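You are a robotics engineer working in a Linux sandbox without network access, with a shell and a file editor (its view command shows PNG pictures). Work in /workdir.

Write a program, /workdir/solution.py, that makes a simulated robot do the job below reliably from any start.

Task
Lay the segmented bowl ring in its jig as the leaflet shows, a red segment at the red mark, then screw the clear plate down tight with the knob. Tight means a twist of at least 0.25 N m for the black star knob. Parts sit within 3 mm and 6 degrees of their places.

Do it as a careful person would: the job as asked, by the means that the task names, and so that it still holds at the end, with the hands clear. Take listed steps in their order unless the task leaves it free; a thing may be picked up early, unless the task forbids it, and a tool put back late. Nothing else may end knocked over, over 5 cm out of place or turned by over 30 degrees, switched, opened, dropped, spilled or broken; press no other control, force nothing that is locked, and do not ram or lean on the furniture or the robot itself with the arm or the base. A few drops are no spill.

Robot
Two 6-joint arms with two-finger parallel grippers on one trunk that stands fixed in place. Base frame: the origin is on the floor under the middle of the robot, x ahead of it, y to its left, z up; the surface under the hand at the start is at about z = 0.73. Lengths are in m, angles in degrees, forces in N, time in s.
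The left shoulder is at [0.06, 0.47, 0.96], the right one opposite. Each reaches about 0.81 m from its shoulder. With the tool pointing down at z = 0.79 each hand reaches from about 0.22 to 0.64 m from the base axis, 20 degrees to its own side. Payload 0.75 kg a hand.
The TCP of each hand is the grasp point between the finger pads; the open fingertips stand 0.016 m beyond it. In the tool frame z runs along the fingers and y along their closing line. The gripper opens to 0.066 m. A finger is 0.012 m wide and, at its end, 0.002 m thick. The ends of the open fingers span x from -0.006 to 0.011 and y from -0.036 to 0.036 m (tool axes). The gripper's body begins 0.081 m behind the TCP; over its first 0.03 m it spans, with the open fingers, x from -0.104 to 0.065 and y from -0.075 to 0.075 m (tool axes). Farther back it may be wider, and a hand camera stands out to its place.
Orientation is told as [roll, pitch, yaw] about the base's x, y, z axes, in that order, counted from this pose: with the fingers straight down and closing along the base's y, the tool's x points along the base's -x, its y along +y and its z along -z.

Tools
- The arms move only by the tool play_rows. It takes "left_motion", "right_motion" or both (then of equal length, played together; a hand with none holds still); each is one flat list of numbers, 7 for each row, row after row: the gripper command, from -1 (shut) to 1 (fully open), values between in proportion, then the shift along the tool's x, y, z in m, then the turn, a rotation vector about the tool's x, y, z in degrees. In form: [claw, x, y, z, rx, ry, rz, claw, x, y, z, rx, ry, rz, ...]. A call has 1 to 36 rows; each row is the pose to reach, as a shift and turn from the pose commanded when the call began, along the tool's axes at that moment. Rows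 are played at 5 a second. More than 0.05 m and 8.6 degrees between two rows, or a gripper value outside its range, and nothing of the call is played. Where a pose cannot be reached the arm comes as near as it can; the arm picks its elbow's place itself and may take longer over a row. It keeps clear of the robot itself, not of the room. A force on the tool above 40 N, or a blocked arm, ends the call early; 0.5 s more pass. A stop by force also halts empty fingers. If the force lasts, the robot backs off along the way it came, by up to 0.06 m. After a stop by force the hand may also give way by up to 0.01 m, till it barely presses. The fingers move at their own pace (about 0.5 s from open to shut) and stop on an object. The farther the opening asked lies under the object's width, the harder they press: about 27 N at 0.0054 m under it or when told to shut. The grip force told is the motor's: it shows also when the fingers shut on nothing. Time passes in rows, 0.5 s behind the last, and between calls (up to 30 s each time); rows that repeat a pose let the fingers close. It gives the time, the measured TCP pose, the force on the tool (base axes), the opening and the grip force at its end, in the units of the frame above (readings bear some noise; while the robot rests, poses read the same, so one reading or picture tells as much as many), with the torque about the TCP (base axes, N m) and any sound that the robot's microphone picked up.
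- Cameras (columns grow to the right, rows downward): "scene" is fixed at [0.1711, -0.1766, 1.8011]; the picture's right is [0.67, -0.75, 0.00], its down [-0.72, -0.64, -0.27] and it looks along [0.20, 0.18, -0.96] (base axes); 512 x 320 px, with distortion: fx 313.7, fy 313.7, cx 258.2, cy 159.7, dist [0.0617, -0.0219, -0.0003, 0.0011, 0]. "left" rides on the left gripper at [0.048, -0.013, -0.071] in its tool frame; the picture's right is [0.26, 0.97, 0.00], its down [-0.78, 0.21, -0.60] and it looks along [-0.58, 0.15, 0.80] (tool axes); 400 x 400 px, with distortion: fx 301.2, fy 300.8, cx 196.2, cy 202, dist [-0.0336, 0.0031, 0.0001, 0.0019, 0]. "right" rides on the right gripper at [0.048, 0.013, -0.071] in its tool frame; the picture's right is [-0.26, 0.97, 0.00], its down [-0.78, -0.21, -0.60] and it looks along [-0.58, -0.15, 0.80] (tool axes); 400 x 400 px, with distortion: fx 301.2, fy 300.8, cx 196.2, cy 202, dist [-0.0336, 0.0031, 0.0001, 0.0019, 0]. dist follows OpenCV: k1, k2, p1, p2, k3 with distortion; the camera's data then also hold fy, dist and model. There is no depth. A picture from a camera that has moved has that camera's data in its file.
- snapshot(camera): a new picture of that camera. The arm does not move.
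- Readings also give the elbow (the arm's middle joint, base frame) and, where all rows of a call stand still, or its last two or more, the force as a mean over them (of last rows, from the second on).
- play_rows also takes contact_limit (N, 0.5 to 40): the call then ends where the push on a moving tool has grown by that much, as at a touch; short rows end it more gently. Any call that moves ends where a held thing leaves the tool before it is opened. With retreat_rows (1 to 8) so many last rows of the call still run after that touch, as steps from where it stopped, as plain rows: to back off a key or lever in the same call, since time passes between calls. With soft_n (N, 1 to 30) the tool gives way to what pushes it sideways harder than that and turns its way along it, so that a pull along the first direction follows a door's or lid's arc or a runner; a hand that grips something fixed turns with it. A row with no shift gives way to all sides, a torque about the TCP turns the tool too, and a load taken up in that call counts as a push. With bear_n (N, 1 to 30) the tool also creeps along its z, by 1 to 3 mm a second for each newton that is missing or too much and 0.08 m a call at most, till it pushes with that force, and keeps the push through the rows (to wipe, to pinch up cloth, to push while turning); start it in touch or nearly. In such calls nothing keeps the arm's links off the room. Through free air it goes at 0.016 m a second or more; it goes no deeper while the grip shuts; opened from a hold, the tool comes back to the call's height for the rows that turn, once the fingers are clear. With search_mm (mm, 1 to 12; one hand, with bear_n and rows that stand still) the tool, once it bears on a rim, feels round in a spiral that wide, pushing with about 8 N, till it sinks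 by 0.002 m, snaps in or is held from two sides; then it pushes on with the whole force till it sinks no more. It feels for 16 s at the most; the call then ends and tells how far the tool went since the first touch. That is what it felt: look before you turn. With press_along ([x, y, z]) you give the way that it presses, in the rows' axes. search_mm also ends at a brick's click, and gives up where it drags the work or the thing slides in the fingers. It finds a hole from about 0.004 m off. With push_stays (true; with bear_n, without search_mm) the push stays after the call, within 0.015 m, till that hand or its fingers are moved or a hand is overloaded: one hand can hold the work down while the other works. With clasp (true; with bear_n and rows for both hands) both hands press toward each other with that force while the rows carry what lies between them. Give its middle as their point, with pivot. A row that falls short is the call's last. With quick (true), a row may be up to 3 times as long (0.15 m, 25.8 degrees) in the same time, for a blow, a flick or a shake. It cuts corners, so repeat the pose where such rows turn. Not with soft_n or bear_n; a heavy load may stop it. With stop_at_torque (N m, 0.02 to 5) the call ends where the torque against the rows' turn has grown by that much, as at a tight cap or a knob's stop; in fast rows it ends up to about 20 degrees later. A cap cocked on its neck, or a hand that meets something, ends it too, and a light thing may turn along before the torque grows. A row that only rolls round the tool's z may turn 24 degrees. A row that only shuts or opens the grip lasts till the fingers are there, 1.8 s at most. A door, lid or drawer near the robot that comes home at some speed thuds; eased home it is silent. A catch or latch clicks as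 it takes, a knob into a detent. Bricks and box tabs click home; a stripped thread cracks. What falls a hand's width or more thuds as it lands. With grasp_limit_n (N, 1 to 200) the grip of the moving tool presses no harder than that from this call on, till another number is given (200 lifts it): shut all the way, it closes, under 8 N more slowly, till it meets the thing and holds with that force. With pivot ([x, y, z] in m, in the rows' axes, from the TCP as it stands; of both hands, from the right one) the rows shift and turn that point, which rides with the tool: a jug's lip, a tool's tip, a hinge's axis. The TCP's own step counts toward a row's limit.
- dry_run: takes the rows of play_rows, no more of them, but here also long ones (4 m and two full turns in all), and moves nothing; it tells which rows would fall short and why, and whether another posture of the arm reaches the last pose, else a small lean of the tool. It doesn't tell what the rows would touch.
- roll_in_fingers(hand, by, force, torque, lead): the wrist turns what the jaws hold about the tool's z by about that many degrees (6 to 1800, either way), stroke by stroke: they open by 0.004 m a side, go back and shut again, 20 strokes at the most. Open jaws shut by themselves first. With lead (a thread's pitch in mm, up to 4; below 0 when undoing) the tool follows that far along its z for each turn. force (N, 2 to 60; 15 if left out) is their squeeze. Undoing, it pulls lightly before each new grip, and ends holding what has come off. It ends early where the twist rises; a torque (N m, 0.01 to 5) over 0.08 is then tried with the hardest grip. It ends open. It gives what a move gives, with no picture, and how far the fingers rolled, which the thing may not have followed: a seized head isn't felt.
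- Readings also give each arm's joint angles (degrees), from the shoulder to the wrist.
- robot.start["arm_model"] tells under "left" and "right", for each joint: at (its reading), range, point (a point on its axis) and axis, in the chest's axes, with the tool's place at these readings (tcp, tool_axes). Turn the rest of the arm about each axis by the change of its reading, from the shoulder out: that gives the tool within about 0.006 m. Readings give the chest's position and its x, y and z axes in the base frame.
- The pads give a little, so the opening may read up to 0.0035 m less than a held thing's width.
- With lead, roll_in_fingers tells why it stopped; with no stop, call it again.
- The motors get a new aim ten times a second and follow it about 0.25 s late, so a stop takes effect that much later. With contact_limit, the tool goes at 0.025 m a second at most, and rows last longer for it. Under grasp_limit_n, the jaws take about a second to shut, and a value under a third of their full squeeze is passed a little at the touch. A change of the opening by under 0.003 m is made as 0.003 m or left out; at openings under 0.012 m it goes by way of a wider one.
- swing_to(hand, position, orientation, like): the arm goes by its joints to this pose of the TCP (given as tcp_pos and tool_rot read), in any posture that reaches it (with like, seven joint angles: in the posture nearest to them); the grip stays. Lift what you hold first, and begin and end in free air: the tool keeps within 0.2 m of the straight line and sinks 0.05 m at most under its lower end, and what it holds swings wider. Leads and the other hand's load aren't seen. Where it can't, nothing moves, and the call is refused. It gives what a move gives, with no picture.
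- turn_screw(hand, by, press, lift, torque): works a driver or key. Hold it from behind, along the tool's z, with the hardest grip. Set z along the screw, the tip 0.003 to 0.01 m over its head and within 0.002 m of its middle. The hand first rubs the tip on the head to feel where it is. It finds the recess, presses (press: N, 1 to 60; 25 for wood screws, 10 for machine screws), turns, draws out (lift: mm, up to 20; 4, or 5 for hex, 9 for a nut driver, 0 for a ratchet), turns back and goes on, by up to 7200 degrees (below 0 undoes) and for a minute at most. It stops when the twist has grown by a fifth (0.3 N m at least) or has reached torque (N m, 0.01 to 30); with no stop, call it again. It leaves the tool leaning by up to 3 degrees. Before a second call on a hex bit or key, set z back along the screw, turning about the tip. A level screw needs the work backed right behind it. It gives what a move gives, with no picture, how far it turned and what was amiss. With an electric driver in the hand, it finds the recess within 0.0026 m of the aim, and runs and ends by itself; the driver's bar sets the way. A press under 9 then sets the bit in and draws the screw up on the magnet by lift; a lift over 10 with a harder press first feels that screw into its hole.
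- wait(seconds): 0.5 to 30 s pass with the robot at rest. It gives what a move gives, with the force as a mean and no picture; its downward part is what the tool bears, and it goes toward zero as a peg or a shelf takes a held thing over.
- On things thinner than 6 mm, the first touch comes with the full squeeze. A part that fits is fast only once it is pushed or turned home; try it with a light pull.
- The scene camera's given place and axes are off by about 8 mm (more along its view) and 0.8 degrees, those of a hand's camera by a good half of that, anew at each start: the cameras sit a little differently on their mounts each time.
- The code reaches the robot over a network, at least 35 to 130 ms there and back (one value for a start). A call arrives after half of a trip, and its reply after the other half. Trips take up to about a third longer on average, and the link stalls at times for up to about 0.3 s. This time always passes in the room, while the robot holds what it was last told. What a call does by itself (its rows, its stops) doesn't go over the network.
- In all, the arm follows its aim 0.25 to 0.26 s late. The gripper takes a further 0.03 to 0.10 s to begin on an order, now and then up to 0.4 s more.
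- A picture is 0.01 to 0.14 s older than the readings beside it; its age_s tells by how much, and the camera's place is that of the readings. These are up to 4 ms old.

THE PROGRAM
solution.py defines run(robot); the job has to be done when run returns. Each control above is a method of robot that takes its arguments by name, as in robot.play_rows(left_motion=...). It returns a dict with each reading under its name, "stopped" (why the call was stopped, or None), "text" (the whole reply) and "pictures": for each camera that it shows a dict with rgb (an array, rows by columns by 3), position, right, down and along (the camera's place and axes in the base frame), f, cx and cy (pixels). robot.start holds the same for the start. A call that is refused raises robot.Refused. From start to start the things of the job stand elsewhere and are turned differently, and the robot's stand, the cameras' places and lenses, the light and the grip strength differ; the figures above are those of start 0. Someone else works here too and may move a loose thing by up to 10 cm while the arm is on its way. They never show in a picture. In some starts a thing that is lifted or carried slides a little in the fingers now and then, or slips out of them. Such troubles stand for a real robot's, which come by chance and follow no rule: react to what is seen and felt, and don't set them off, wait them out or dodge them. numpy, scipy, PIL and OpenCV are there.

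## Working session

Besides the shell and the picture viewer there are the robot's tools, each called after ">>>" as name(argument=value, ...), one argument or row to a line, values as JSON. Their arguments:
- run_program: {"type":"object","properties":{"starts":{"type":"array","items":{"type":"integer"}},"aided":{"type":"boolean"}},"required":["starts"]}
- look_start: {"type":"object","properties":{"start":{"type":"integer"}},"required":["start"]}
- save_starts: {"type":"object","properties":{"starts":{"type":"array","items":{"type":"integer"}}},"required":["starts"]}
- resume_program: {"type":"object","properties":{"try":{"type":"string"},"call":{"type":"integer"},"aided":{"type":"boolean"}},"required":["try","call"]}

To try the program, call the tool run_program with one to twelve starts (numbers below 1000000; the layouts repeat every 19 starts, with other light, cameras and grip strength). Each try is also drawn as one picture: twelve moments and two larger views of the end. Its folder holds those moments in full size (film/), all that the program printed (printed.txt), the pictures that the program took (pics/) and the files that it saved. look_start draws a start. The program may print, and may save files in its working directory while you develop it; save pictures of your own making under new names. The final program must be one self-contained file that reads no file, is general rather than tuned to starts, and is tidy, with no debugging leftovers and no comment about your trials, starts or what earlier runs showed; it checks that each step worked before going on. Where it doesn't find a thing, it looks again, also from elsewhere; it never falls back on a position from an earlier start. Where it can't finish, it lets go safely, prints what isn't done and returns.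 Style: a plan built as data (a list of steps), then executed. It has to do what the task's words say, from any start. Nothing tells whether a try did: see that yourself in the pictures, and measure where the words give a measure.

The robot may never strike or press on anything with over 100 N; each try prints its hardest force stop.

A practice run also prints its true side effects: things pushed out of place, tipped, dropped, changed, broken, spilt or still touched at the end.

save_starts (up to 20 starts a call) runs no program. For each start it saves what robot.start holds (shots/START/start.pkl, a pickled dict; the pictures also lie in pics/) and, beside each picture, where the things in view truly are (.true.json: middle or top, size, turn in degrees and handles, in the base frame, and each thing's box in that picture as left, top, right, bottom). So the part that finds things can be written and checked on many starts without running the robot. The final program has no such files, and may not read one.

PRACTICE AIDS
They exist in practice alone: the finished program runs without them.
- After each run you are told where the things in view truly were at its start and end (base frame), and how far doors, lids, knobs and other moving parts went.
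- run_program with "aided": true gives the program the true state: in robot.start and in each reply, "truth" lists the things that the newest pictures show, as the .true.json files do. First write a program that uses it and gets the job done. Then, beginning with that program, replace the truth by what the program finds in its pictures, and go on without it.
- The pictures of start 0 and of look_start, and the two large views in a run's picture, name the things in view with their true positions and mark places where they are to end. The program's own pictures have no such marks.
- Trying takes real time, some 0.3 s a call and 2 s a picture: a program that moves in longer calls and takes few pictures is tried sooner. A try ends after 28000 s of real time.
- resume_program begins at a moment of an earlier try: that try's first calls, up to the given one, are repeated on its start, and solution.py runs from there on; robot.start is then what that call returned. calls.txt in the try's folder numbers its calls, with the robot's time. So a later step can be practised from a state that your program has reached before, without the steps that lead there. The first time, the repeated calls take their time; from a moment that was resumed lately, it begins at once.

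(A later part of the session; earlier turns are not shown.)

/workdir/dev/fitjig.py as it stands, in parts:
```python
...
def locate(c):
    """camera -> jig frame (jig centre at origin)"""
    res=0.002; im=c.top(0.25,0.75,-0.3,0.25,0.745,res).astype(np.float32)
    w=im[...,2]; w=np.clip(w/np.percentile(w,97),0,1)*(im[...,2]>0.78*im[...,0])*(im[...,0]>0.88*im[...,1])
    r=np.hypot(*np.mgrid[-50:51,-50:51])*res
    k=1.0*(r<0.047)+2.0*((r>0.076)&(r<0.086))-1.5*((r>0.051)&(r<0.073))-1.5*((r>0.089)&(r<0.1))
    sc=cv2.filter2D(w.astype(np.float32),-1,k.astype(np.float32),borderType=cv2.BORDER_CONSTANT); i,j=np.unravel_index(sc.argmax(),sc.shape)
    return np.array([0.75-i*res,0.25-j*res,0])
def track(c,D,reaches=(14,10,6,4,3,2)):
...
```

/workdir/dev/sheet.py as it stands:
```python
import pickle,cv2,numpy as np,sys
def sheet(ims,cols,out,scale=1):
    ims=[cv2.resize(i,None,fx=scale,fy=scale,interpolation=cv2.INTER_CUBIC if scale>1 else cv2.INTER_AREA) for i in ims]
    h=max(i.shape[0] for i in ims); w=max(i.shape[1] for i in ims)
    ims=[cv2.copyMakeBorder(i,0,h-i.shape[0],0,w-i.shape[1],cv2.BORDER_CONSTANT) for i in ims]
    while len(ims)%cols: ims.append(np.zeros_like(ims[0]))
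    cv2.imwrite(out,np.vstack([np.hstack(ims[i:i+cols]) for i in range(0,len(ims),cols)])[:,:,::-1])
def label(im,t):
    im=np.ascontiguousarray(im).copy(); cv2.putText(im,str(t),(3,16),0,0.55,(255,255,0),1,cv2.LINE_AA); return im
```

View /workdir/dev/a.png

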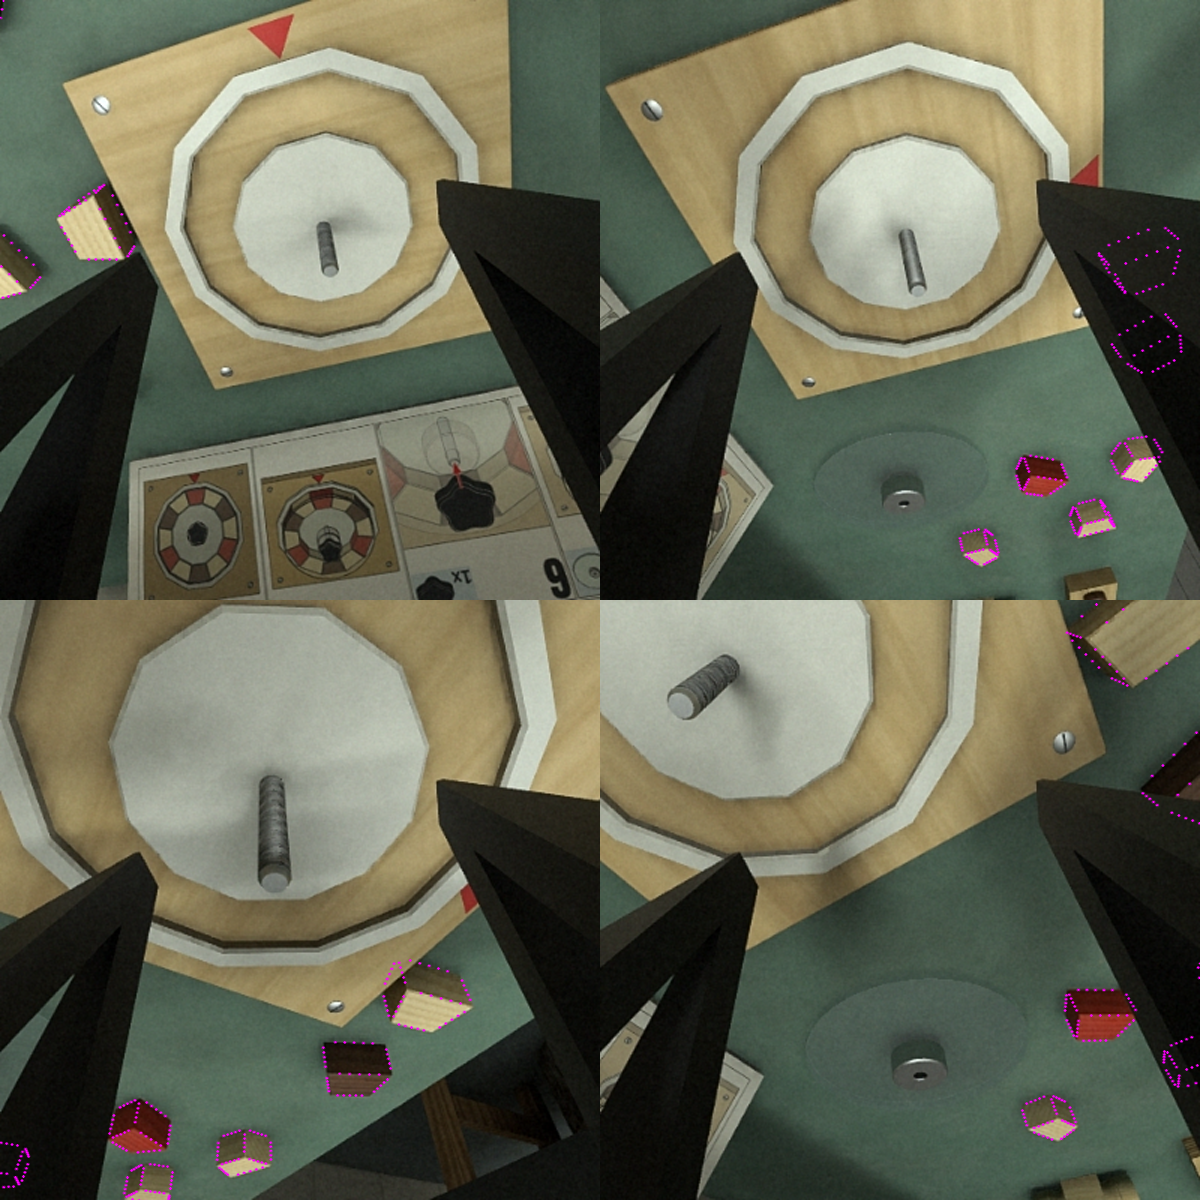

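```bash
cd /workdir
cat > dev/kin.py <<'E'
import numpy as np, pickle, time
from scipy.spatial.transform import Rotation as Rot
DOWN=np.diag([-1.,1,-1])
def rpy(r): return Rot.from_euler('xyz',r,degrees=True).as_matrix()@DOWN
def rz(a): c,s=np.cos(a),np.sin(a); return np.array([[c,-s,0],[s,c,0],[0,0,1.]])
def ry(a): c,s=np.cos(a),np.sin(a); return np.array([[c,0,s],[0,1.,0],[-s,0,c]])
SH={'left':np.array([0.06,0.47,0.96]),'right':np.array([0.06,-0.47,0.96])}
SG={'left':np.array([-1,1,1,-1,1,-1.]),'right':np.ones(6)}
LO=np.radians([-175,-104,2,-175,-105,-175]); HI=np.radians([175,70,178,175,126,175])
UP=np.hypot(.06,.3); UA=np.arctan2(.06,.3)
def chain(arm,q):
    R1=rz(q[0]); e=SH[arm]+R1@ry(q[1])@[.06,0,.3]; R3=R1@ry(q[1]+q[2]); w=e+R3[:,2]*.3; R4=R3@rz(q[3]); R=R4@ry(q[4])@rz(q[5])
    return w+R[:,2]*.2,R,np.array([SH[arm],SH[arm],e,w,w,w]),np.array([[0,0,1.],R1[:,1],R1[:,1],R3[:,2],R4[:,1],R[:,2]])
def fk(arm,q): return chain(arm,q)[:2]
def ik(arm,p,R):
    w=p-R[:,2]*.2-SH[arm]; q1=np.arctan2(w[1],w[0]); r=np.hypot(w[0],w[1]); d=np.hypot(r,w[2])
    if d>UP+.3: return None
    q2=np.arctan2(r,w[2])-np.arccos((UP*UP+d*d-.09)/(2*UP*d))-UA; q3=np.pi-np.arccos((UP*UP+.09-d*d)/(.6*UP))+UA
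    M=(rz(q1)@ry(q2+q3)).T@R
    return np.array([q1,q2,q3,np.arctan2(M[1,2],M[0,2]),np.arccos(np.clip(M[2,2],-1,1)),np.arctan2(M[2,1],-M[2,0])])
def readq(arm,r): return np.radians(np.delete(r[arm+'_joint angles'],2))*SG[arm]
E
cat > dev/e3.py <<'E'
LOG=[]
class A:
    def __init__(s,robot,name):
        s.robot=robot; s.n=name; s.r=robot.start; s.q=ik(name,np.array(s.r[name+'_tcp_pos']),rpy(s.r[name+'_tool_rot'])); s.g=1
    def go(s,q,hold=1,v=0.03):
        p0,R0=fk(s.n,s.q); n=1
        while True:
            P=[fk(s.n,s.q+(q-s.q)*i/n) for i in range(n+1)]
            if all(np.linalg.norm(a[0]-b[0])<v and Rot.from_matrix(a[1].T@b[1]).magnitude()<0.14 for a,b in zip(P,P[1:])): break
            n+=1
        P=P[1:]+[P[-1]]*hold
        for i in range(0,len(P),36):
            flat=[]
            for p,R in P[i:i+36]: flat+=[s.g,*(R0.T@(p-p0)),*Rot.from_matrix(R0.T@R).as_rotvec(degrees=True)]
            s.r=s.robot.play_rows(**{s.n+'_motion':[float(x) for x in flat]}); p0,R0=p,R
            if s.r['stopped'] or any('reach' in k for k in s.r): print('short',s.r['text'][-200:]); raise SystemExit
        LOG.append(dict(kind='move',arm=s.n,q=q,q0=s.q,g=s.g,r=s.r)); s.q=q
    def snap(s,tag=''):
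        r=s.robot.snapshot(camera=s.n)
        LOG.append(dict(kind='snap',arm=s.n,pic=r['pictures'][s.n],r=s.r,tag=tag,q=s.q,g=s.g))
BOX=np.array([[x,y,z] for x in (-.11,.07) for y in (-.075,.075) for z in (-.081,-.12)]+[[0,0,0.016]])
def safe(arm,q):
    if q is None or (q<LO+.05).any() or (q>HI-.04).any() or q[2]<0.3 or q[4]<0.3: return False
    p,R=fk(arm,q); B=BOX@R.T+p
    return B[:,2].min()>0.825 and (B[:,0]-0.45*(B[:,2]-0.73)).max()<0.56
def run(robot):
    rng=np.random.default_rng(int(robot.start['left_tcp_pos'][0]*1e4))
    L,R=A(robot,'left'),A(robot,'right')
    kn=[t for t in robot.start['truth'] if 'segment' in t['name']]
    J=np.array([0.45,np.mean([t['centre'][1] for t in kn])-0.01,0.745])
    try:
        L.go(ik('left',np.array([0.3,0.45,0.95]),rpy([0,0,0])))
        for arm,sg in ((R,1),(L,-1)):
            cam=np.array([0.048,0.013*sg,-0.071]); al=np.array([-.58,-.15*sg,.8])
            for k in range(22):
                for t in range(20000):
                    Rm=Rot.from_rotvec([*rng.uniform(-.7,.7,2),0]).as_matrix()@rpy([0,0,rng.uniform(-180,180)])
                    a=Rm@al
                    if a[2]>-0.6 or Rm[2,2]>-0.74: continue
                    p=J+[*rng.uniform(-.03,.03,2),0]-a*rng.uniform(0.16,0.36)-Rm@cam
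                    q=ik(arm.n,p,Rm)
                    if safe(arm.n,q) and abs(q[5]-arm.q[5])<2.2 and all(safe(arm.n,arm.q+(q-arm.q)*u) for u in np.linspace(0.1,1,10)): break
                else: continue
                arm.go(q); arm.snap()
                if k%2==0:
                    q2=q+rng.normal(0,0.03,6)
                    if safe(arm.n,q2): arm.go(q2); arm.snap()
            p,Rm=fk(arm.n,arm.q)
            arm.go(ik(arm.n,np.array([0.3,-0.45*sg,0.95]),rpy([0,0,0])))
    except SystemExit: pass
    finally:
        pickle.dump(dict(start=robot.start,log=LOG),open('log.pkl','wb'))
E
cat dev/kin.py dev/e3.py > solution.py; cd dev; python3 - <<'E'
from kin import *
d=pickle.load(open('../runs/004_start0/log.pkl','rb'))
for l in [l for l in d['log'] if l['kind']=='move'][:30:4]:
    a=l['arm']; r=l['r']; q=readq(a,r); p,R=fk(a,q); q2=ik(a,np.array(r[a+'_tcp_pos']),rpy(r[a+'_tool_rot']))
    print(((p-r[a+'_tcp_pos'])*1e3).round(1),np.degrees(q2-q).round(2))
E
```

```text
[ 0.3 -0.5 -0.4] [ 0.08 -0.12  0.05  0.01  0.04 -0.04]
[-0.4  0.4 -0.6] [-0.04 -0.12  0.09 -0.05 -0.07  0.07]
[ 0.4  0.3 -0.3] [ 0.01 -0.09  0.12 -0.01  0.04  0.12]
[ 0.4  0.1 -0.2] [ 0.03 -0.36  0.66 -0.02 -0.3   0.02]
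[ 0.3  0.1 -0.1] [-0.   -0.04  0.07  0.04  0.04  0.05]
[ 0.2  0.1 -0.9] [ 0.01 -0.19  0.2  -0.   -0.07  0.04]
[ 0.2 -0.3 -0.9] [ 0.02 -0.2   0.17 -0.03 -0.08 -0.02]
[-0.  -0.2 -0.3] [ 0.01 -0.04  0.    0.02  0.03  0.01]
```

>>> run_program(
  starts=[0,4,7,8],
  aided=true,
)

```text
start 0: the program ran to its end; ended at 164 s after 133 calls; force stops 0; side effects: none; picture: runs/005_start0/film.png
truly, at the start (base frame, m): red segment middle [0.413, 0.228, 0.741], turned -36.0 degrees; pale segment middle [0.433, -0.177, 0.741], turned 179.0 degrees; dark segment middle [0.324, 0.092, 0.741], turned 24.0 degrees; pale segment middle [0.441, -0.25, 0.741], turned -165.0 degrees; red segment middle [0.431, -0.435, 0.741], turned -10.0 degrees; pale segment middle [0.365, 0.332, 0.741], turned -177.0 degrees; dark segment middle [0.312, -0.184, 0.741], turned -118.0 degrees; pale segment middle [0.326, 0.237, 0.741], turned -116.0 degrees; red segment middle [0.394, -0.32, 0.741], turned -87.0 degrees; pale segment middle [0.484, 0.345, 0.741], turned 109.0 degrees; dark segment middle [0.512, -0.364, 0.741], turned 144.0 degrees; pale segment middle [0.336, 0.017, 0.741], turned 8.0 degrees; clear press plate middle [0.532, 0.201, 0.742], turned -93.0 degrees; black star knob middle [0.55, -0.235, 0.742], turned -43.0 degrees; dark wooden button middle [0.365, 0.53, 0.749], turned -90.0 degrees; brass cap nut middle [0.365, 0.575, 0.758], turned -90.0 degrees
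truly, at the end (base frame, m): red segment middle [0.413, 0.228, 0.741], turned -36.0 degrees; pale segment middle [0.433, -0.177, 0.741], turned 179.0 degrees; dark segment middle [0.324, 0.092, 0.741], turned 24.0 degrees; pale segment middle [0.441, -0.25, 0.741], turned -165.0 degrees; red segment middle [0.431, -0.435, 0.741], turned -10.0 degrees; pale segment middle [0.365, 0.332, 0.741], turned -177.0 degrees; dark segment middle [0.312, -0.184, 0.741], turned -118.0 degrees; pale segment middle [0.326, 0.237, 0.741], turned -116.0 degrees; red segment middle [0.394, -0.32, 0.741], turned -87.0 degrees; pale segment middle [0.484, 0.345, 0.741], turned 109.0 degrees; dark segment middle [0.512, -0.364, 0.741], turned 144.0 degrees; pale segment middle [0.336, 0.017, 0.741], turned 8.0 degrees; clear press plate middle [0.532, 0.201, 0.742], turned -93.0 degrees; black star knob middle [0.55, -0.235, 0.742], turned -43.0 degrees; dark wooden button middle [0.365, 0.53, 0.749], turned -90.0 degrees; fittings block middle [0.365, 0.6, 0.74], turned -90.0 degrees

start 4: the program ran to its end; ended at 185 s after 135 calls; force stops 0; side effects: none; picture: runs/005_start4/film.png
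truly, at the start (base frame, m): red segment middle [0.412, 0.199, 0.741], turned 46.0 degrees; pale segment middle [0.412, -0.2, 0.741], turned 26.0 degrees; dark segment middle [0.352, 0.093, 0.741], turned -112.0 degrees; pale segment middle [0.372, -0.278, 0.741], turned 167.0 degrees; red segment middle [0.408, -0.403, 0.741], turned -119.0 degrees; pale segment middle [0.335, 0.248, 0.741], turned -155.0 degrees; dark segment middle [0.305, -0.166, 0.741], turned -27.0 degrees; pale segment middle [0.303, 0.173, 0.741], turned 139.0 degrees; red segment middle [0.339, -0.415, 0.741], turned -81.0 degrees; pale segment middle [0.404, 0.314, 0.741], turned 34.0 degrees; dark segment middle [0.435, -0.283, 0.741], turned 79.0 degrees; pale segment middle [0.425, 0.103, 0.741], turned 78.0 degrees; clear press plate middle [0.543, 0.198, 0.742], turned -90.0 degrees; black star knob middle [0.558, -0.276, 0.742], turned 175.0 degrees; ring leaflet middle [0.734, -0.05, 0.863], turned -90.0 degrees
truly, at the end (base frame, m): pale segment middle [0.412, -0.2, 0.741], turned 26.0 degrees; dark segment middle [0.352, 0.093, 0.741], turned -112.0 degrees; pale segment middle [0.372, -0.278, 0.741], turned 167.0 degrees; red segment middle [0.408, -0.403, 0.741], turned -119.0 degrees; dark segment middle [0.305, -0.166, 0.741], turned -27.0 degrees; pale segment middle [0.303, 0.173, 0.741], turned 139.0 degrees; red segment middle [0.339, -0.415, 0.741], turned -81.0 degrees; dark segment middle [0.435, -0.283, 0.741], turned 79.0 degrees; pale segment middle [0.425, 0.103, 0.741], turned 78.0 degrees; clear press plate middle [0.543, 0.198, 0.742], turned -90.0 degrees; black star knob middle [0.558, -0.276, 0.742], turned 175.0 degrees; brass cap nut middle [0.365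, 0.575, 0.758], turned -90.0 degrees; fittings block middle [0.365, 0.6, 0.74], turned -90.0 degrees; brass ferrule middle [0.365, 0.622, 0.757], turned -90.0 degrees; pale cross head middle [0.515, 0.545, 0.753], turned -12.0 degrees; dark tapered head middle [0.545, 0.65, 0.767], turned -90.0 degrees

start 7: the program ran to its end; ended at 174 s after 133 calls; force stops 0; side effects: none; picture: runs/005_start7/film.png
truly, at the start (base frame, m): red segment middle [0.456, 0.231, 0.741], turned -114.0 degrees; pale segment middle [0.494, -0.175, 0.741], turned -144.0 degrees; dark segment middle [0.35, 0.041, 0.741], turned -53.0 degrees; pale segment middle [0.347, -0.246, 0.741], turned 65.0 degrees; red segment middle [0.425, -0.381, 0.741], turned -27.0 degrees; pale segment middle [0.339, 0.284, 0.741], turned -57.0 degrees; dark segment middle [0.347, -0.049, 0.741], turned -142.0 degrees; pale segment middle [0.514, 0.129, 0.741], turned 21.0 degrees; red segment middle [0.358, -0.357, 0.741], turned 105.0 degrees; pale segment middle [0.454, 0.368, 0.741], turned -104.0 degrees; dark segment middle [0.604, -0.224, 0.741], turned 120.0 degrees; pale segment middle [0.405, 0.159, 0.741], turned -140.0 degrees; clear press plate middle [0.601, 0.293, 0.742], turned -93.0 degrees; black star knob middle [0.584, -0.126, 0.742], turned -95.0 degrees; dark wooden button middle [0.415, 0.58, 0.749], turned -90.0 degrees; brass cap nut middle [0.415, 0.625, 0.758], turned -90.0 degrees
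truly, at the end (base frame, m): red segment middle [0.456, 0.231, 0.741], turned -114.0 degrees; pale segment middle [0.494, -0.175, 0.741], turned -144.0 degrees; dark segment middle [0.35, 0.041, 0.741], turned -53.0 degrees; pale segment middle [0.347, -0.246, 0.741], turned 65.0 degrees; red segment middle [0.425, -0.381, 0.741], turned -27.0 degrees; pale segment middle [0.339, 0.284, 0.741], turned -57.0 degrees; dark segment middle [0.347, -0.049, 0.741], turned -142.0 degrees; pale segment middle [0.514, 0.129, 0.741], turned 21.0 degrees; red segment middle [0.358, -0.357, 0.741], turned 105.0 degrees; pale segment middle [0.454, 0.368, 0.741], turned -104.0 degrees; dark segment middle [0.604, -0.224, 0.741], turned 120.0 degrees; pale segment middle [0.405, 0.159, 0.741], turned -140.0 degrees; clear press plate middle [0.601, 0.293, 0.742], turned -93.0 degrees; black star knob middle [0.584, -0.126, 0.742], turned -95.0 degrees; dark wooden button middle [0.415, 0.58, 0.749], turned -90.0 degrees; brass cap nut middle [0.415, 0.625, 0.758], turned -90.0 degrees

start 8: the program ran to its end; ended at 157 s after 129 calls; force stops 0; side effects: none; picture: runs/005_start8/film.png
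truly, at the start (base frame, m): red segment middle [0.43, 0.334, 0.741], turned -146.0 degrees; pale segment middle [0.333, -0.1, 0.741], turned 45.0 degrees; dark segment middle [0.276, 0.102, 0.741], turned -88.0 degrees; pale segment middle [0.32, -0.17, 0.741], turned 11.0 degrees; red segment middle [0.459, -0.178, 0.741], turned 8.0 degrees; pale segment middle [0.3, 0.463, 0.741], turned -53.0 degrees; dark segment middle [0.289, -0.025, 0.741], turned 123.0 degrees; pale segment middle [0.328, 0.353, 0.741], turned 85.0 degrees; red segment middle [0.301, -0.253, 0.741], turned 145.0 degrees; pale segment middle [0.342, 0.292, 0.741], turned 75.0 degrees; dark segment middle [0.451, -0.104, 0.741], turned 161.0 degrees; pale segment middle [0.392, 0.18, 0.741], turned -40.0 degrees; clear press plate middle [0.568, 0.318, 0.742], turned -98.0 degrees; black star knob middle [0.517, -0.137, 0.742], turned -86.0 degrees; ring leaflet middle [0.687, -0.012, 0.863], turned -88.0 degrees; dark wooden button middle [0.365, 0.63, 0.749], turned -90.0 degrees
truly, at the end (base frame, m): red segment middle [0.43, 0.334, 0.741], turned -146.0 degrees; pale segment middle [0.333, -0.1, 0.741], turned 45.0 degrees; dark segment middle [0.276, 0.102, 0.741], turned -88.0 degrees; pale segment middle [0.32, -0.17, 0.741], turned 11.0 degrees; red segment middle [0.459, -0.178, 0.741], turned 8.0 degrees; pale segment middle [0.3, 0.463, 0.741], turned -53.0 degrees; dark segment middle [0.289, -0.025, 0.741], turned 123.0 degrees; pale segment middle [0.328, 0.353, 0.741], turned 85.0 degrees; red segment middle [0.301, -0.253, 0.741], turned 145.0 degrees; pale segment middle [0.342, 0.292, 0.741], turned 75.0 degrees; dark segment middle [0.451, -0.104, 0.741], turned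 161.0 degrees; pale segment middle [0.392, 0.18, 0.741], turned -40.0 degrees; clear press plate middle [0.568, 0.318, 0.742], turned -98.0 degrees; black star knob middle [0.517, -0.137, 0.742], turned -86.0 degrees; fittings block middle [0.365, 0.7, 0.74], turned -90.0 degrees; pale cross head middle [0.515, 0.645, 0.753], turned -12.0 degrees
```

```bash
cd /workdir/dev; cat > fit4.py <<'E'
from fitjig import *; from kin import *
import sys
D=dict(ro=0.0851,zr=0.7512,b=0.1047,zb=0.745,disc=0.0484,zd=0.7494)
def toolpose(l): return np.array(l['r'][l['arm']+'_tcp_pos']),rpy(l['r'][l['arm']+'_tool_rot'])
out={}
for s in (0,4,7,8):
    d=pickle.load(open(f'../runs/005_start{s}/log.pkl','rb')); L=d['log']; res=[]
    for i,l in enumerate(L):
        if l['kind']!='snap': continue
        a=l['arm']; c=Cam(l['pic']); p,R=toolpose(l); q=readq(a,l['r']); Rm=R.T@c.R; pm=R.T@(c.p-p)
        p0,R0=fk(a,q); p1,R1=fk(a,q+np.radians([0,1.5,1.5,0,0.7,0])); c.R=R1@R0.T@c.R; c.p=p1+R1@R0.T@(c.p-p0)
        j=locate(c); best=None
        for yaw in (0,):
            c.p=c.p-j; o,e=track(c,D)
        n=sum(k[4].sum() for k in o)
        res.append(dict(arm=a,q=q,qc=l['q'],dq=L[i-1]['q']-L[i-1]['q0'],R=c.R,p=c.p,e=e,n=n,pic=l['pic'],Rm=Rm,pm=pm,j=j,F=l['r'][a+'_contact_force'],M=l['r'][a+'_wrist_torque'],tp=p,tR=R))
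    out[s]=res
    print(s,len(res),'good',sum(r['e']<0.2 and r['n']>100 for r in res),np.round(np.percentile([r['e'] for r in res],[10,50,90]),2),np.median([r['j'] for r in res],0))
pickle.dump(out,open('poses005.pkl','wb'))
E
time python3 fit4.py; cat > fit5.py <<'E'
from fitjig import *; from kin import *
np.set_printoptions(suppress=True,linewidth=200,precision=2)
out=pickle.load(open('poses005.pkl','rb'))
for s,res in out.items():
  for a in ('right','left'):
    G=[r for r in res if r['arm']==a and r['e']<0.2 and r['n']>100]
    # per-picture joint errors given jig pose + mount
    def camerr(r,dq,x):
        p0,R0=fk(a,r['q']); p1,R1=fk(a,r['q']+dq); c=Cam(r['pic'])
        R=R1@R0.T@c.R@Rot.from_rotvec(x[3:6]).as_matrix(); p=p1+R1@R0.T@(c.p-p0)+R1@x[6:9]
        Rj=rz(x[2]); Rt=Rj@r['R']; pt=Rj@r['p']+[x[0],x[1],0]
        return np.r_[(p-pt)*1e3,Rot.from_matrix(R@Rt.T).as_rotvec(degrees=True)*3]
    def tau(q):
        p,R,P,A=chain(a,q); m=[(1,(P[1]+P[2])/2,0.8),(2,(P[2]+P[3])/2,0.8),(5,P[3]+R[:,2]*.09-R[:,0]*0.015,1.0)]
        return np.array([sum(w*9.81*np.cross(c-P[j],[0,0,-1])@A[j] for k,c,w in m if k>=j) for j in range(6)])
    for r in G: r['tau']=tau(r['q'])
    def dqf(r,x): return x[9:15]+x[15:21]*r['tau']+x[21:27]*np.sign(r['dq'])+x[27:33]*np.tanh(r['tau']/0.05)
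    def f(x): return np.concatenate([camerr(r,dqf(r,x),x) for r in G]+[x[9:15]*20,x[15:33]*20,x[3:6]*30,x[6:9]*100])
    x=np.zeros(33); x[:2]=np.median([r['j'] for r in G],0)[:2]
    o=least_squares(f,x,loss='soft_l1',x_scale='jac'); x=o.x; E=o.fun[:6*len(G)].reshape(-1,6)
    print(s,a,len(G),'jig',x[:2]*1e3,np.degrees(x[2]).round(2),'mount',np.degrees(x[3:6]),x[6:9]*1e3,'mad',np.median(abs(E),0)/[1,1,1,3,3,3])
    print('    off',np.degrees(x[9:15]),'comp',np.degrees(x[15:21]),'dir',np.degrees(x[21:27]),'lash',np.degrees(x[27:33]))
E
time python3 fit5.py
```

```text
0 65 good 40 [0.08 0.12 0.41] [ 0.452 -0.05   0.   ]
4 66 good 46 [0.08 0.11 0.39] [ 0.446 -0.042  0.   ]
7 65 good 56 [0.08 0.11 0.25] [ 0.494 -0.006  0.   ]
8 63 good 51 [0.08 0.1  0.35] [0.446 0.058 0.   ]
0 right 24 jig [343.7   42.17] 14.78 mount [-0.58 -0.06 -0.48] [ 1.37  1.13 -0.16] mad [0.32 0.48 0.7  0.13 0.1  0.09]
    off [13.33 -0.34  0.37  4.11  0.63 -1.15] comp [-0.    0.05 -0.23 -0.8   0.9  -0.09] dir [-0.02 -0.04  0.04 -0.01  0.1   0.01] lash [-0.   -0.34  0.37  0.1  -0.1   0.08]
0 left 16 jig [583.17 134.57] 27.44 mount [-0.38 -0.54 -5.84] [  2.94  -4.24 -29.15] mad [6.08 2.37 1.71 0.33 1.59 1.16]
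    off [18.71  4.47 -1.37 -1.12  1.78 -4.75] comp [-0.   -0.67  0.8  -0.07 -2.04  0.34] dir [0.19 0.01 0.   0.32 0.32 0.65] lash [ 0.    4.47 -1.37 -0.24 -0.58  1.76]
4 right 28 jig [458.4  -45.61] 1.34 mount [ 0.12 -0.75  0.57] [-6.88  0.77  0.88] mad [0.28 0.29 0.28 0.09 0.04 0.04]
    off [ 2.29  0.03 -0.37 -3.85 -0.48  3.35] comp [-0.    0.01  0.15  0.23  0.01 -0.07] dir [-0.01 -0.02 -0.02 -0.02 -0.03  0.  ] lash [ 0.    0.03 -0.37  0.04 -0.02  0.  ]
4 left 18 jig [473.32 -52.93] 3.02 mount [ 0.64 -0.86 -1.31] [  4.85  -5.14 -25.83] mad [8.31 2.39 5.36 0.8  0.33 0.58]
    off [ 1.68 -0.67  2.86 -3.69  0.3  -1.59] comp [-0.    0.8  -3.19 -4.9   7.56 -0.36] dir [-0.11 -0.4   0.58 -0.34  0.19  0.32] lash [-0.   -0.67  2.86  1.08 -0.72 -0.03]
7 right 27 jig [501.71   9.98] 1.54 mount [ 0.25  0.19 -0.42] [ 4.82 -3.66 -2.11] mad [0.19 0.35 0.38 0.12 0.12 0.08]
    off [ 0.74 -0.43  0.37  1.73 -0.03 -1.34] comp [-0.    0.03  0.01  0.14 -1.07 -0.09] dir [ 0.02  0.01 -0.03 -0.04  0.01 -0.01] lash [-0.   -0.43  0.37  0.02  0.2   0.  ]
7 left 29 jig [401.9  -81.96] -11.74 mount [-0.04  0.45 -0.5 ] [ 6.05 -0.59 -4.09] mad [0.34 0.37 0.49 0.09 0.06 0.08]
    off [-10.97   0.01  -0.19  -2.07   2.69  -1.11] comp [-0.   -0.01  0.01  0.04 -0.4   0.61] dir [-0.01 -0.03 -0.06 -0.01 -0.   -0.03] lash [ 0.    0.01 -0.19  0.05  0.01  0.13]
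8 right 23 jig [402.23 102.48] 8.01 mount [ 0.16  0.41 -0.16] [-5.09 -1.63  6.82] mad [1.87 2.67 3.27 0.34 0.2  0.43]
    off [ 7.53  5.04 -2.21 -0.8   0.33 -0.78] comp [-0.   -0.79  0.04 -0.72  2.7  -2.74] dir [-0.03  0.2   0.26  0.05  0.58  0.03] lash [ 0.    5.04 -2.21  0.18 -0.35  0.41]
8 left 28 jig [430.49  20.36] -4.46 mount [ 0.1  -0.46  0.33] [-2.28 -0.3   4.52] mad [0.71 0.47 0.42 0.12 0.15 0.12]
    off [-5.05  0.15  0.25  2.1  -0.15  1.1 ] comp [-0.   -0.04 -0.13  0.58 -0.75 -0.04] dir [ 0.04  0.02 -0.01  0.02  0.05  0.06] lash [-0.    0.15  0.25 -0.07  0.21 -0.15]
real	0m13.692s
user	0m13.204s
sys	0m0.733s

real	0m14.876s
user	0m14.963s
sys	0m0.088s
```

```bash
cd /workdir/dev; cat > fit5.py <<'E'
from fitjig import *; from kin import *
np.set_printoptions(suppress=True,linewidth=200,precision=2)
D=dict(ro=0.0851,zr=0.7512,b=0.1047,zb=0.745,disc=0.0484,zd=0.7494)
def tau(a,q):
    p,R,P,A=chain(a,q); m=[(1,(P[1]+P[2])/2,0.8),(2,(P[2]+P[3])/2,0.8),(5,P[3]+R[:,2]*.09-R[:,0]*0.015,1.0)]
    return np.array([sum(w*9.81*np.cross(c-P[j],[0,0,-1])@A[j] for k,c,w in m if k>=j) for j in range(6)])
def pred(r,dq,x):
    a=r['arm']; p0,R0=fk(a,r['q']); p1,R1=fk(a,r['q']+dq); cR,cp=r['c0']
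    R=R1@R0.T@cR@Rot.from_rotvec(x[3:6]).as_matrix(); p=p1+R1@R0.T@(cp-p0)+R1@x[6:9]
    Rj=rz(x[2]); return Rj.T@R,Rj.T@(p-[x[0],x[1],0])
def camerr(r,dq,x):
    R,p=pred(r,dq,x); return np.r_[(p-r['p'])*1e3,Rot.from_matrix(R@r['R'].T).as_rotvec(degrees=True)*3]
if __name__=='__main__':
  out=pickle.load(open('poses005.pkl','rb'))
  for s,res in out.items():
    for a in ('right','left'):
        A=[r for r in res if r['arm']==a]
        for r in A: r['tau']=tau(a,r['q']); c=Cam(r['pic']); r['c0']=(c.R,c.p)
        G=[r for r in A if r['e']<0.15 and r['n']>130 and Rot.from_matrix(r['R']@r['c0'][0].T).magnitude()<0.17]
        x=np.zeros(15); x[:2]=np.median([r['j'] for r in G],0)[:2]
        for it in range(3):
            def f(x): return np.concatenate([camerr(r,x[9:15],x) for r in G]+[x[9:15]*[3000,20,20,20,20,20],x[3:6]*30,x[6:9]*100])
            for fs in (5,1): o=least_squares(f,x,loss='cauchy',f_scale=fs,x_scale='jac'); x=o.x
            E=o.fun[:6*len(G)].reshape(-1,6)
            if it==2: break
            for r in A:
                c=Cam(r['pic']); c.R,c.p=pred(r,x[9:15],x); ob,r['e']=track(c,D,(8,5,3,2)); r['n']=sum(k[4].sum() for k in ob); r['R'],r['p']=c.R,c.p
            G=[r for r in A if r['e']<0.2 and r['n']>100]
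        print(s,a,len(G),len(A),'jig',x[:2]*1e3,np.degrees(x[2]).round(2),'mount',np.degrees(x[3:6]),x[6:9]*1e3,'off',np.degrees(x[9:15]),'\n     rms',np.sqrt((E**2).mean(0))/[1,1,1,3,3,3],'mad',np.median(abs(E),0)/[1,1,1,3,3,3])
        for r in A: r['x']=x; r['good']=any(r is g for g in G)
  pickle.dump(out,open('poses005b.pkl','wb'))
E
time python3 fit5.py
```

```text
0 right 33 33 jig [453.58 -38.23] 1.15 mount [-0.51  0.11 -0.38] [ 1.96  1.6  -0.83] off [ 0.   -0.41  0.18  3.98  0.62 -0.82] 
     rms [0.46 0.4  0.56 0.09 0.09 0.07] mad [0.29 0.22 0.41 0.08 0.07 0.04]
0 left 20 32 jig [470.03 -29.63] -1.13 mount [0.15 0.07 0.35] [-0.1   2.64 -1.65] off [ 0.   -0.06 -0.42 -1.96 -2.1   0.84] 
     rms [10.9   7.26 11.33  0.77  2.81  0.22] mad [2.33 2.37 2.49 0.06 0.46 0.08]
4 right 33 33 jig [475.37 -61.94] -1.13 mount [ 0.11 -0.47  0.33] [-6.82  0.57  0.89] off [-0.    0.2  -0.11 -3.91 -0.51  3.85] 
     rms [0.31 0.47 0.42 0.1  0.08 0.05] mad [0.21 0.2  0.3  0.08 0.04 0.03]
4 left 33 33 jig [457.37 -63.42] -1.28 mount [0.26 0.09 0.01] [ 3.1  -4.64 -1.55] off [-0.   -0.34 -0.03 -4.28 -0.83 -0.05] 
     rms [0.38 0.49 0.58 0.09 0.1  0.11] mad [0.19 0.28 0.48 0.07 0.05 0.06]
7 right 33 33 jig [509.31   4.91] 0.54 mount [ 0.28  0.23 -0.16] [ 4.8  -3.06 -2.54] off [-0.   -0.25  0.22  1.64  0.24 -1.23] 
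     rms [0.3  0.46 0.49 0.09 0.07 0.07] mad [0.12 0.33 0.3  0.05 0.06 0.05]
7 left 32 32 jig [500.76  -6.78] -0.74 mount [ 0.02  0.54 -0.54] [ 6.32 -0.92 -4.5 ] off [-0.   -0.03 -0.25 -2.1   2.55 -1.09] 
     rms [0.52 0.43 0.6  0.12 0.12 0.08] mad [0.32 0.22 0.51 0.07 0.07 0.05]
8 right 31 31 jig [473.13  46.79] -0.46 mount [0.24 0.61 0.31] [-2.84 -0.17  4.78] off [ 0.   -0.   -0.04 -0.99 -1.29 -0.09] 
     rms [0.35 0.41 0.39 0.09 0.09 0.06] mad [0.24 0.31 0.26 0.07 0.03 0.04]
8 left 32 32 jig [468.31  54.86] 0.48 mount [-0.02 -0.41  0.6 ] [-1.38 -0.23  3.02] off [ 0.    0.02  0.23  2.08 -0.28  0.9 ] 
     rms [0.57 0.48 0.57 0.13 0.09 0.08] mad [0.4  0.44 0.28 0.1  0.07 0.04]
real	0m27.257s
user	0m27.388s
sys	0m0.220s
```

```bash
cd /workdir
cd dev; cat > fit6.py <<'E'
from fit5 import *
for s in (0,4,7,8):
    d=pickle.load(open(f'../runs/005_start{s}/log.pkl','rb'))
    for a in ('right','left'):
        M=[l for l in d['log'] if l['kind']=='move' and l['arm']==a]
        E=np.degrees([readq(a,l['r'])-l['q'] for l in M]); DQ=np.degrees([l['q']-l['q0'] for l in M]); TA=np.array([tau(a,l['q']) for l in M])
        txt=''
        for j in range(6):
            m=abs(DQ[:,j])>(5 if j in(1,2,4) else 1.5); sg=np.sign(DQ[m,j]); t=TA[m,j]
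            A=np.c_[np.ones(m.sum()),sg] if j in (0,5) else np.c_[np.ones(m.sum()),sg,t,sg*abs(t)]
            c=np.linalg.lstsq(A,E[m,j],rcond=None)[0]; txt+=f' j{j+1} {c} ({(A@c-E[m,j]).std():.2f})'
        print(s,a[0],txt)
print(TA.mean(0),TA.std(0))
for l,e,dq,t in list(zip(M,E,DQ,TA))[:14]: print(dq.round(0),e,t[1:5])
E
python3 fit6.py
```

```text
0 r  j1 [ 0.01 -0.12] (0.13) j2 [-1.44 -1.8   0.24  0.06] (0.24) j3 [-0.47  1.44  0.07 -0.44] (0.48) j4 [ 0.19 -0.31 -0.2   0.9 ] (0.32) j5 [ 0.1  -0.21 -0.75 -0.74] (0.29) j6 [-0.18 -0.11] (0.34)
0 l  j1 [-0.07 -0.12] (0.10) j2 [-2.12 -1.99  0.34  0.08] (0.17) j3 [ 5.02  1.59 -1.33 -0.44] (0.49) j4 [ 0.43 -0.12  0.13 -0.19] (0.29) j5 [ 0.14  0.03 -0.45 -1.52] (0.23) j6 [-0.14 -0.29] (0.29)
4 r  j1 [-0.03 -0.13] (0.10) j2 [-1.19 -1.73  0.2   0.08] (0.39) j3 [-6.27  6.03  1.47 -1.53] (0.48) j4 [ 0.14 -0.49 -0.59  1.05] (0.22) j5 [ 0.11 -0.23 -1.08 -0.09] (0.36) j6 [-0.22 -0.24] (0.27)
4 l  j1 [-0.02 -0.12] (0.08) j2 [-1.12 -1.46  0.22  0.03] (0.31) j3 [ 1.12 -1.94 -0.39  0.43] (0.62) j4 [ 0.06 -0.17 -0.35 -0.26] (0.28) j5 [ 0.46 -0.19 -0.99 -0.28] (0.32) j6 [-0.08 -0.24] (0.40)
7 r  j1 [-0.05 -0.12] (0.16) j2 [-1.13 -1.42  0.19  0.03] (0.13) j3 [ 0.54  0.39 -0.16 -0.18] (0.35) j4 [ 0.21 -0.15 -0.85  0.01] (0.21) j5 [ 0.19 -0.33 -0.11  0.85] (0.20) j6 [-0.15 -0.13] (0.31)
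7 l  j1 [-0.05 -0.09] (0.11) j2 [-3.47 -3.16  0.51  0.23] (0.48) j3 [-2.32  5.4   0.44 -1.38] (1.08) j4 [ 0.57 -0.17 -0.55 -0.26] (0.22) j5 [ 0.46  0.13 -1.83 -2.6 ] (0.53) j6 [-0.15 -0.12] (0.31)
8 r  j1 [-0.08 -0.1 ] (0.14) j2 [-0.6  -0.8   0.13 -0.04] (0.22) j3 [-1.8   1.27  0.37 -0.38] (0.40) j4 [ 0.11 -0.23 -0.25  0.21] (0.30) j5 [ 0.22 -0.35 -0.26  0.29] (0.26) j6 [-0.15 -0.23] (0.31)
8 l  j1 [-0.01 -0.19] (0.08) j2 [-1.67 -1.58  0.31  0.04] (0.33) j3 [-4.15  2.37  0.98 -0.68] (0.68) j4 [ 0.29 -0.28 -0.29  0.23] (0.29) j5 [ 0.26 -0.3  -0.87 -0.14] (0.32) j6 [-0.06 -0.28] (0.27)
[ 0.    8.21  3.94 -0.09  0.04 -0.  ] [0.   1.66 0.18 0.19 0.21 0.04]
[ 23. -14.  36.  -0. -22.  23.] [-0.34  0.91 -0.49 -0.2   0.18 -0.34] [ 3.17  3.96 -0.01  0.15]
[-45.  52. -76.  23.  36.  63.] [ 0.21  0.05 -0.08 -0.05  0.23 -0.22] [ 8.7   4.01 -0.22 -0.09]
[-1.  2. -0.  1.  2.  2.] [ 0.05 -0.16 -0.06  0.24 -0.02  0.12] [ 8.79  3.96 -0.23 -0.14]
[  -8.    1.    7.  -25.  -19. -112.] [ 0.11  0.09 -0.72  0.63  0.56  0.28] [ 9.01  4.12 -0.09  0.03]
[  3. -30.  62. -16. -68.   3.] [-0.21  1.51 -0.58  1.17  0.48 -0.86] [ 5.74  3.77 -0.03  0.52]
[ 1. -0. -1. -1.  1. -1.] [-0.33  1.51  0.4   1.41 -0.24 -1.18] [ 5.77  3.83 -0.03  0.51]
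[  6.  20. -23.  -7.  17.  15.] [-0.31 -0.38  0.42  0.96 -0.38 -0.93] [7.8  3.77 0.1  0.31]
[ -7.   1.  -7.  31.  14. -11.] [ 0.28 -0.37  0.51  0.29 -0.4  -0.08] [ 8.    3.85 -0.13  0.24]
[ 1. -1. -2. -2.  0.  3.] [-0.21  0.58 -0.04  0.69  0.28 -0.43] [ 8.04  3.97 -0.11  0.28]
[-19.  18. -35.  26.  57.  40.] [ 0.15 -0.13  0.47  0.42 -0.16 -0.28] [ 9.27  3.78 -0.43 -0.28]
[ 31.  18. -34. -23.  10.  58.] [-0.15  1.46 -2.93  0.74  1.35  0.2 ] [10.18  3.83  0.03 -0.26]
[ 0. -1.  1.  1. -0.  1.] [-0.13  2.92 -5.95  0.21  3.12  0.13] [10.15  3.83  0.02 -0.25]
[-12. -31.  67.  28. -83.  87.] [ 0.03  2.06 -0.32  0.76  0.37 -0.64] [ 8.32  3.86 -0.25  0.15]
[ -1.   1. -18.   3.  30. -34.] [ 0.11  1.29  0.22  0.16 -0.01  0.24] [ 8.68  4.17 -0.4   0.06]
```

```bash
cd /workdir
cat > dev/e4.py <<'E'
LOG=[]
class A:
    def __init__(s,robot,name):
        s.robot=robot; s.n=name; s.r=robot.start; s.g=1
    def swing(s,p,R):
        s.q=ik(s.n,np.array(p),R)
        s.r=s.robot.swing_to(hand=s.n,position=[float(x) for x in p],orientation=[float(x) for x in Rot.from_matrix(R@DOWN).as_euler('xyz',degrees=True)],like=[float(x) for x in np.insert(np.degrees(s.q*SG[s.n]),2,0)])
        LOG.append(dict(kind='move',arm=s.n,q=s.q,q0=s.q,g=s.g,r=s.r,tag='swing'))
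    def go(s,q,hold=0,v=0.03,tag='',**k):
        p0,R0=fk(s.n,s.q); n=1
        while True:
            P=[fk(s.n,s.q+(q-s.q)*i/n) for i in range(n+1)]
            if all(np.linalg.norm(a[0]-b[0])<v and Rot.from_matrix(a[1].T@b[1]).magnitude()<0.14 for a,b in zip(P,P[1:])): break
            n+=1
        P=P[1:]+[P[-1]]*hold
        for i in range(0,len(P),36):
            flat=[]
            for p,R in P[i:i+36]: flat+=[s.g,*(R0.T@(p-p0)),*Rot.from_matrix(R0.T@R).as_rotvec(degrees=True)]
            s.r=s.robot.play_rows(**{s.n+'_motion':[float(x) for x in flat]},**k); p0,R0=p,R
            if s.r['stopped'] or any('reach' in k for k in s.r): print('short',s.r['text'][-200:])
        LOG.append(dict(kind='move',arm=s.n,q=q,q0=s.q,g=s.g,r=s.r,tag=tag)); s.q=q
    def wait(s,t):
        s.r=s.robot.wait(seconds=t); LOG.append(dict(kind='move',arm=s.n,q=s.q,q0=s.q,g=s.g,r=s.r,tag='wait'))
    def snap(s,tag=''):
        r=s.robot.snapshot(camera=s.n)
        LOG.append(dict(kind='snap',arm=s.n,pic=r['pictures'][s.n],r=s.r,tag=tag,q=s.q,g=s.g))
def run(robot):
    L,R=A(robot,'left'),A(robot,'right')
    try:
        L.swing([0.3,0.4,0.95],rpy([0,0,0]))
        Rm=rz(np.radians(180+70))@ry(np.radians(30))@DOWN
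        R.swing([0.49,-0.05,0.84],Rm)
        q0=R.q.copy()
        for j,amp in enumerate((1,2.5,3,2,2,2)):
            for u in [1,.8,.6,.4,.2,0,-.2,-.4,-.6,-.8,-1,-.8,-.6,-.4,-.2,0,.2,.4,.6,.8,1]:
                q=q0.copy(); q[j]+=np.radians(amp*u); R.go(q,tag=f'j{j}')
            if j in (1,2):
                for t in (1,2,4): R.wait(t)
            R.go(q0,tag='back')
        for g in (1,0.6,0.2,-0.2,-0.6,-1):
            R.g=g; R.go(q0,hold=2); R.snap('finger')
        R.g=-0.2
        R.swing([0.33,-0.08,0.86],rpy([0,0,0]))
        for yaw in (0,45,90,135,180):
            R.go(ik('right',np.array([0.33,-0.08,0.86]),rpy([0,0,yaw])),hold=2)
            if yaw==0: L.swing([0.33,0.12,0.88],rz(np.radians(-90))@ry(np.radians(-45))@DOWN)
            L.snap('side')
    finally:
        pickle.dump(dict(start=robot.start,log=LOG),open('log.pkl','wb'))
E
cat dev/kin.py dev/e4.py > solution.py; cd dev; python3 -c "
from kin import *
Rm=rz(np.radians(250))@ry(np.radians(30))@DOWN
print(Rm.round(2),np.degrees(ik('right',np.array([0.49,-0.05,0.84]),Rm)))
Rm=rz(np.radians(-90))@ry(np.radians(-45))@DOWN
print(Rm.round(2),np.degrees(ik('left',np.array([0.33,0.12,0.88]),Rm)))"
```

```text
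[[ 0.3   0.94  0.17]
 [ 0.81 -0.34  0.47]
 [ 0.5   0.   -0.87]] [ 39.47931295  41.41171379  74.71338675  23.36087791  39.82025536
 134.600417  ]
[[-0.    1.    0.  ]
 [ 0.71  0.   -0.71]
 [-0.71  0.   -0.71]] [-37.68657047  14.18382818 121.52250642 -71.76289245  36.09851375
 110.28345722]
```

>>> run_program(
  starts=[0],
  aided=true,
)

```text
start 0: the program ran to its end; ended at 155 s after 164 calls; force stops 0; side effects: none; picture: runs/006_start0/film.png
truly, at the start (base frame, m): red segment middle [0.413, 0.228, 0.741], turned -36.0 degrees; pale segment middle [0.433, -0.177, 0.741], turned 179.0 degrees; dark segment middle [0.324, 0.092, 0.741], turned 24.0 degrees; pale segment middle [0.441, -0.25, 0.741], turned -165.0 degrees; red segment middle [0.431, -0.435, 0.741], turned -10.0 degrees; pale segment middle [0.365, 0.332, 0.741], turned -177.0 degrees; dark segment middle [0.312, -0.184, 0.741], turned -118.0 degrees; pale segment middle [0.326, 0.237, 0.741], turned -116.0 degrees; red segment middle [0.394, -0.32, 0.741], turned -87.0 degrees; pale segment middle [0.484, 0.345, 0.741], turned 109.0 degrees; dark segment middle [0.512, -0.364, 0.741], turned 144.0 degrees; pale segment middle [0.336, 0.017, 0.741], turned 8.0 degrees; clear press plate middle [0.532, 0.201, 0.742], turned -93.0 degrees; black star knob middle [0.55, -0.235, 0.742], turned -43.0 degrees; dark wooden button middle [0.365, 0.53, 0.749], turned -90.0 degrees; brass cap nut middle [0.365, 0.575, 0.758], turned -90.0 degrees
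truly, at the end (base frame, m): pale segment middle [0.433, -0.177, 0.741], turned 179.0 degrees; dark segment middle [0.324, 0.092, 0.741], turned 24.0 degrees; pale segment middle [0.441, -0.25, 0.741], turned -165.0 degrees; red segment middle [0.431, -0.435, 0.741], turned -10.0 degrees; dark segment middle [0.312, -0.184, 0.741], turned -118.0 degrees; pale segment middle [0.326, 0.237, 0.741], turned -116.0 degrees; red segment middle [0.394, -0.32, 0.741], turned -87.0 degrees; pale segment middle [0.484, 0.345, 0.741], turned 109.0 degrees; dark segment middle [0.512, -0.364, 0.741], turned 144.0 degrees; pale segment middle [0.336, 0.017, 0.741], turned 8.0 degrees; clear press plate middle [0.532, 0.201, 0.742], turned -93.0 degrees; black star knob middle [0.55, -0.235, 0.742], turned -43.0 degrees; ring leaflet middle [0.734, -0.05, 0.863], turned -90.0 degrees
```

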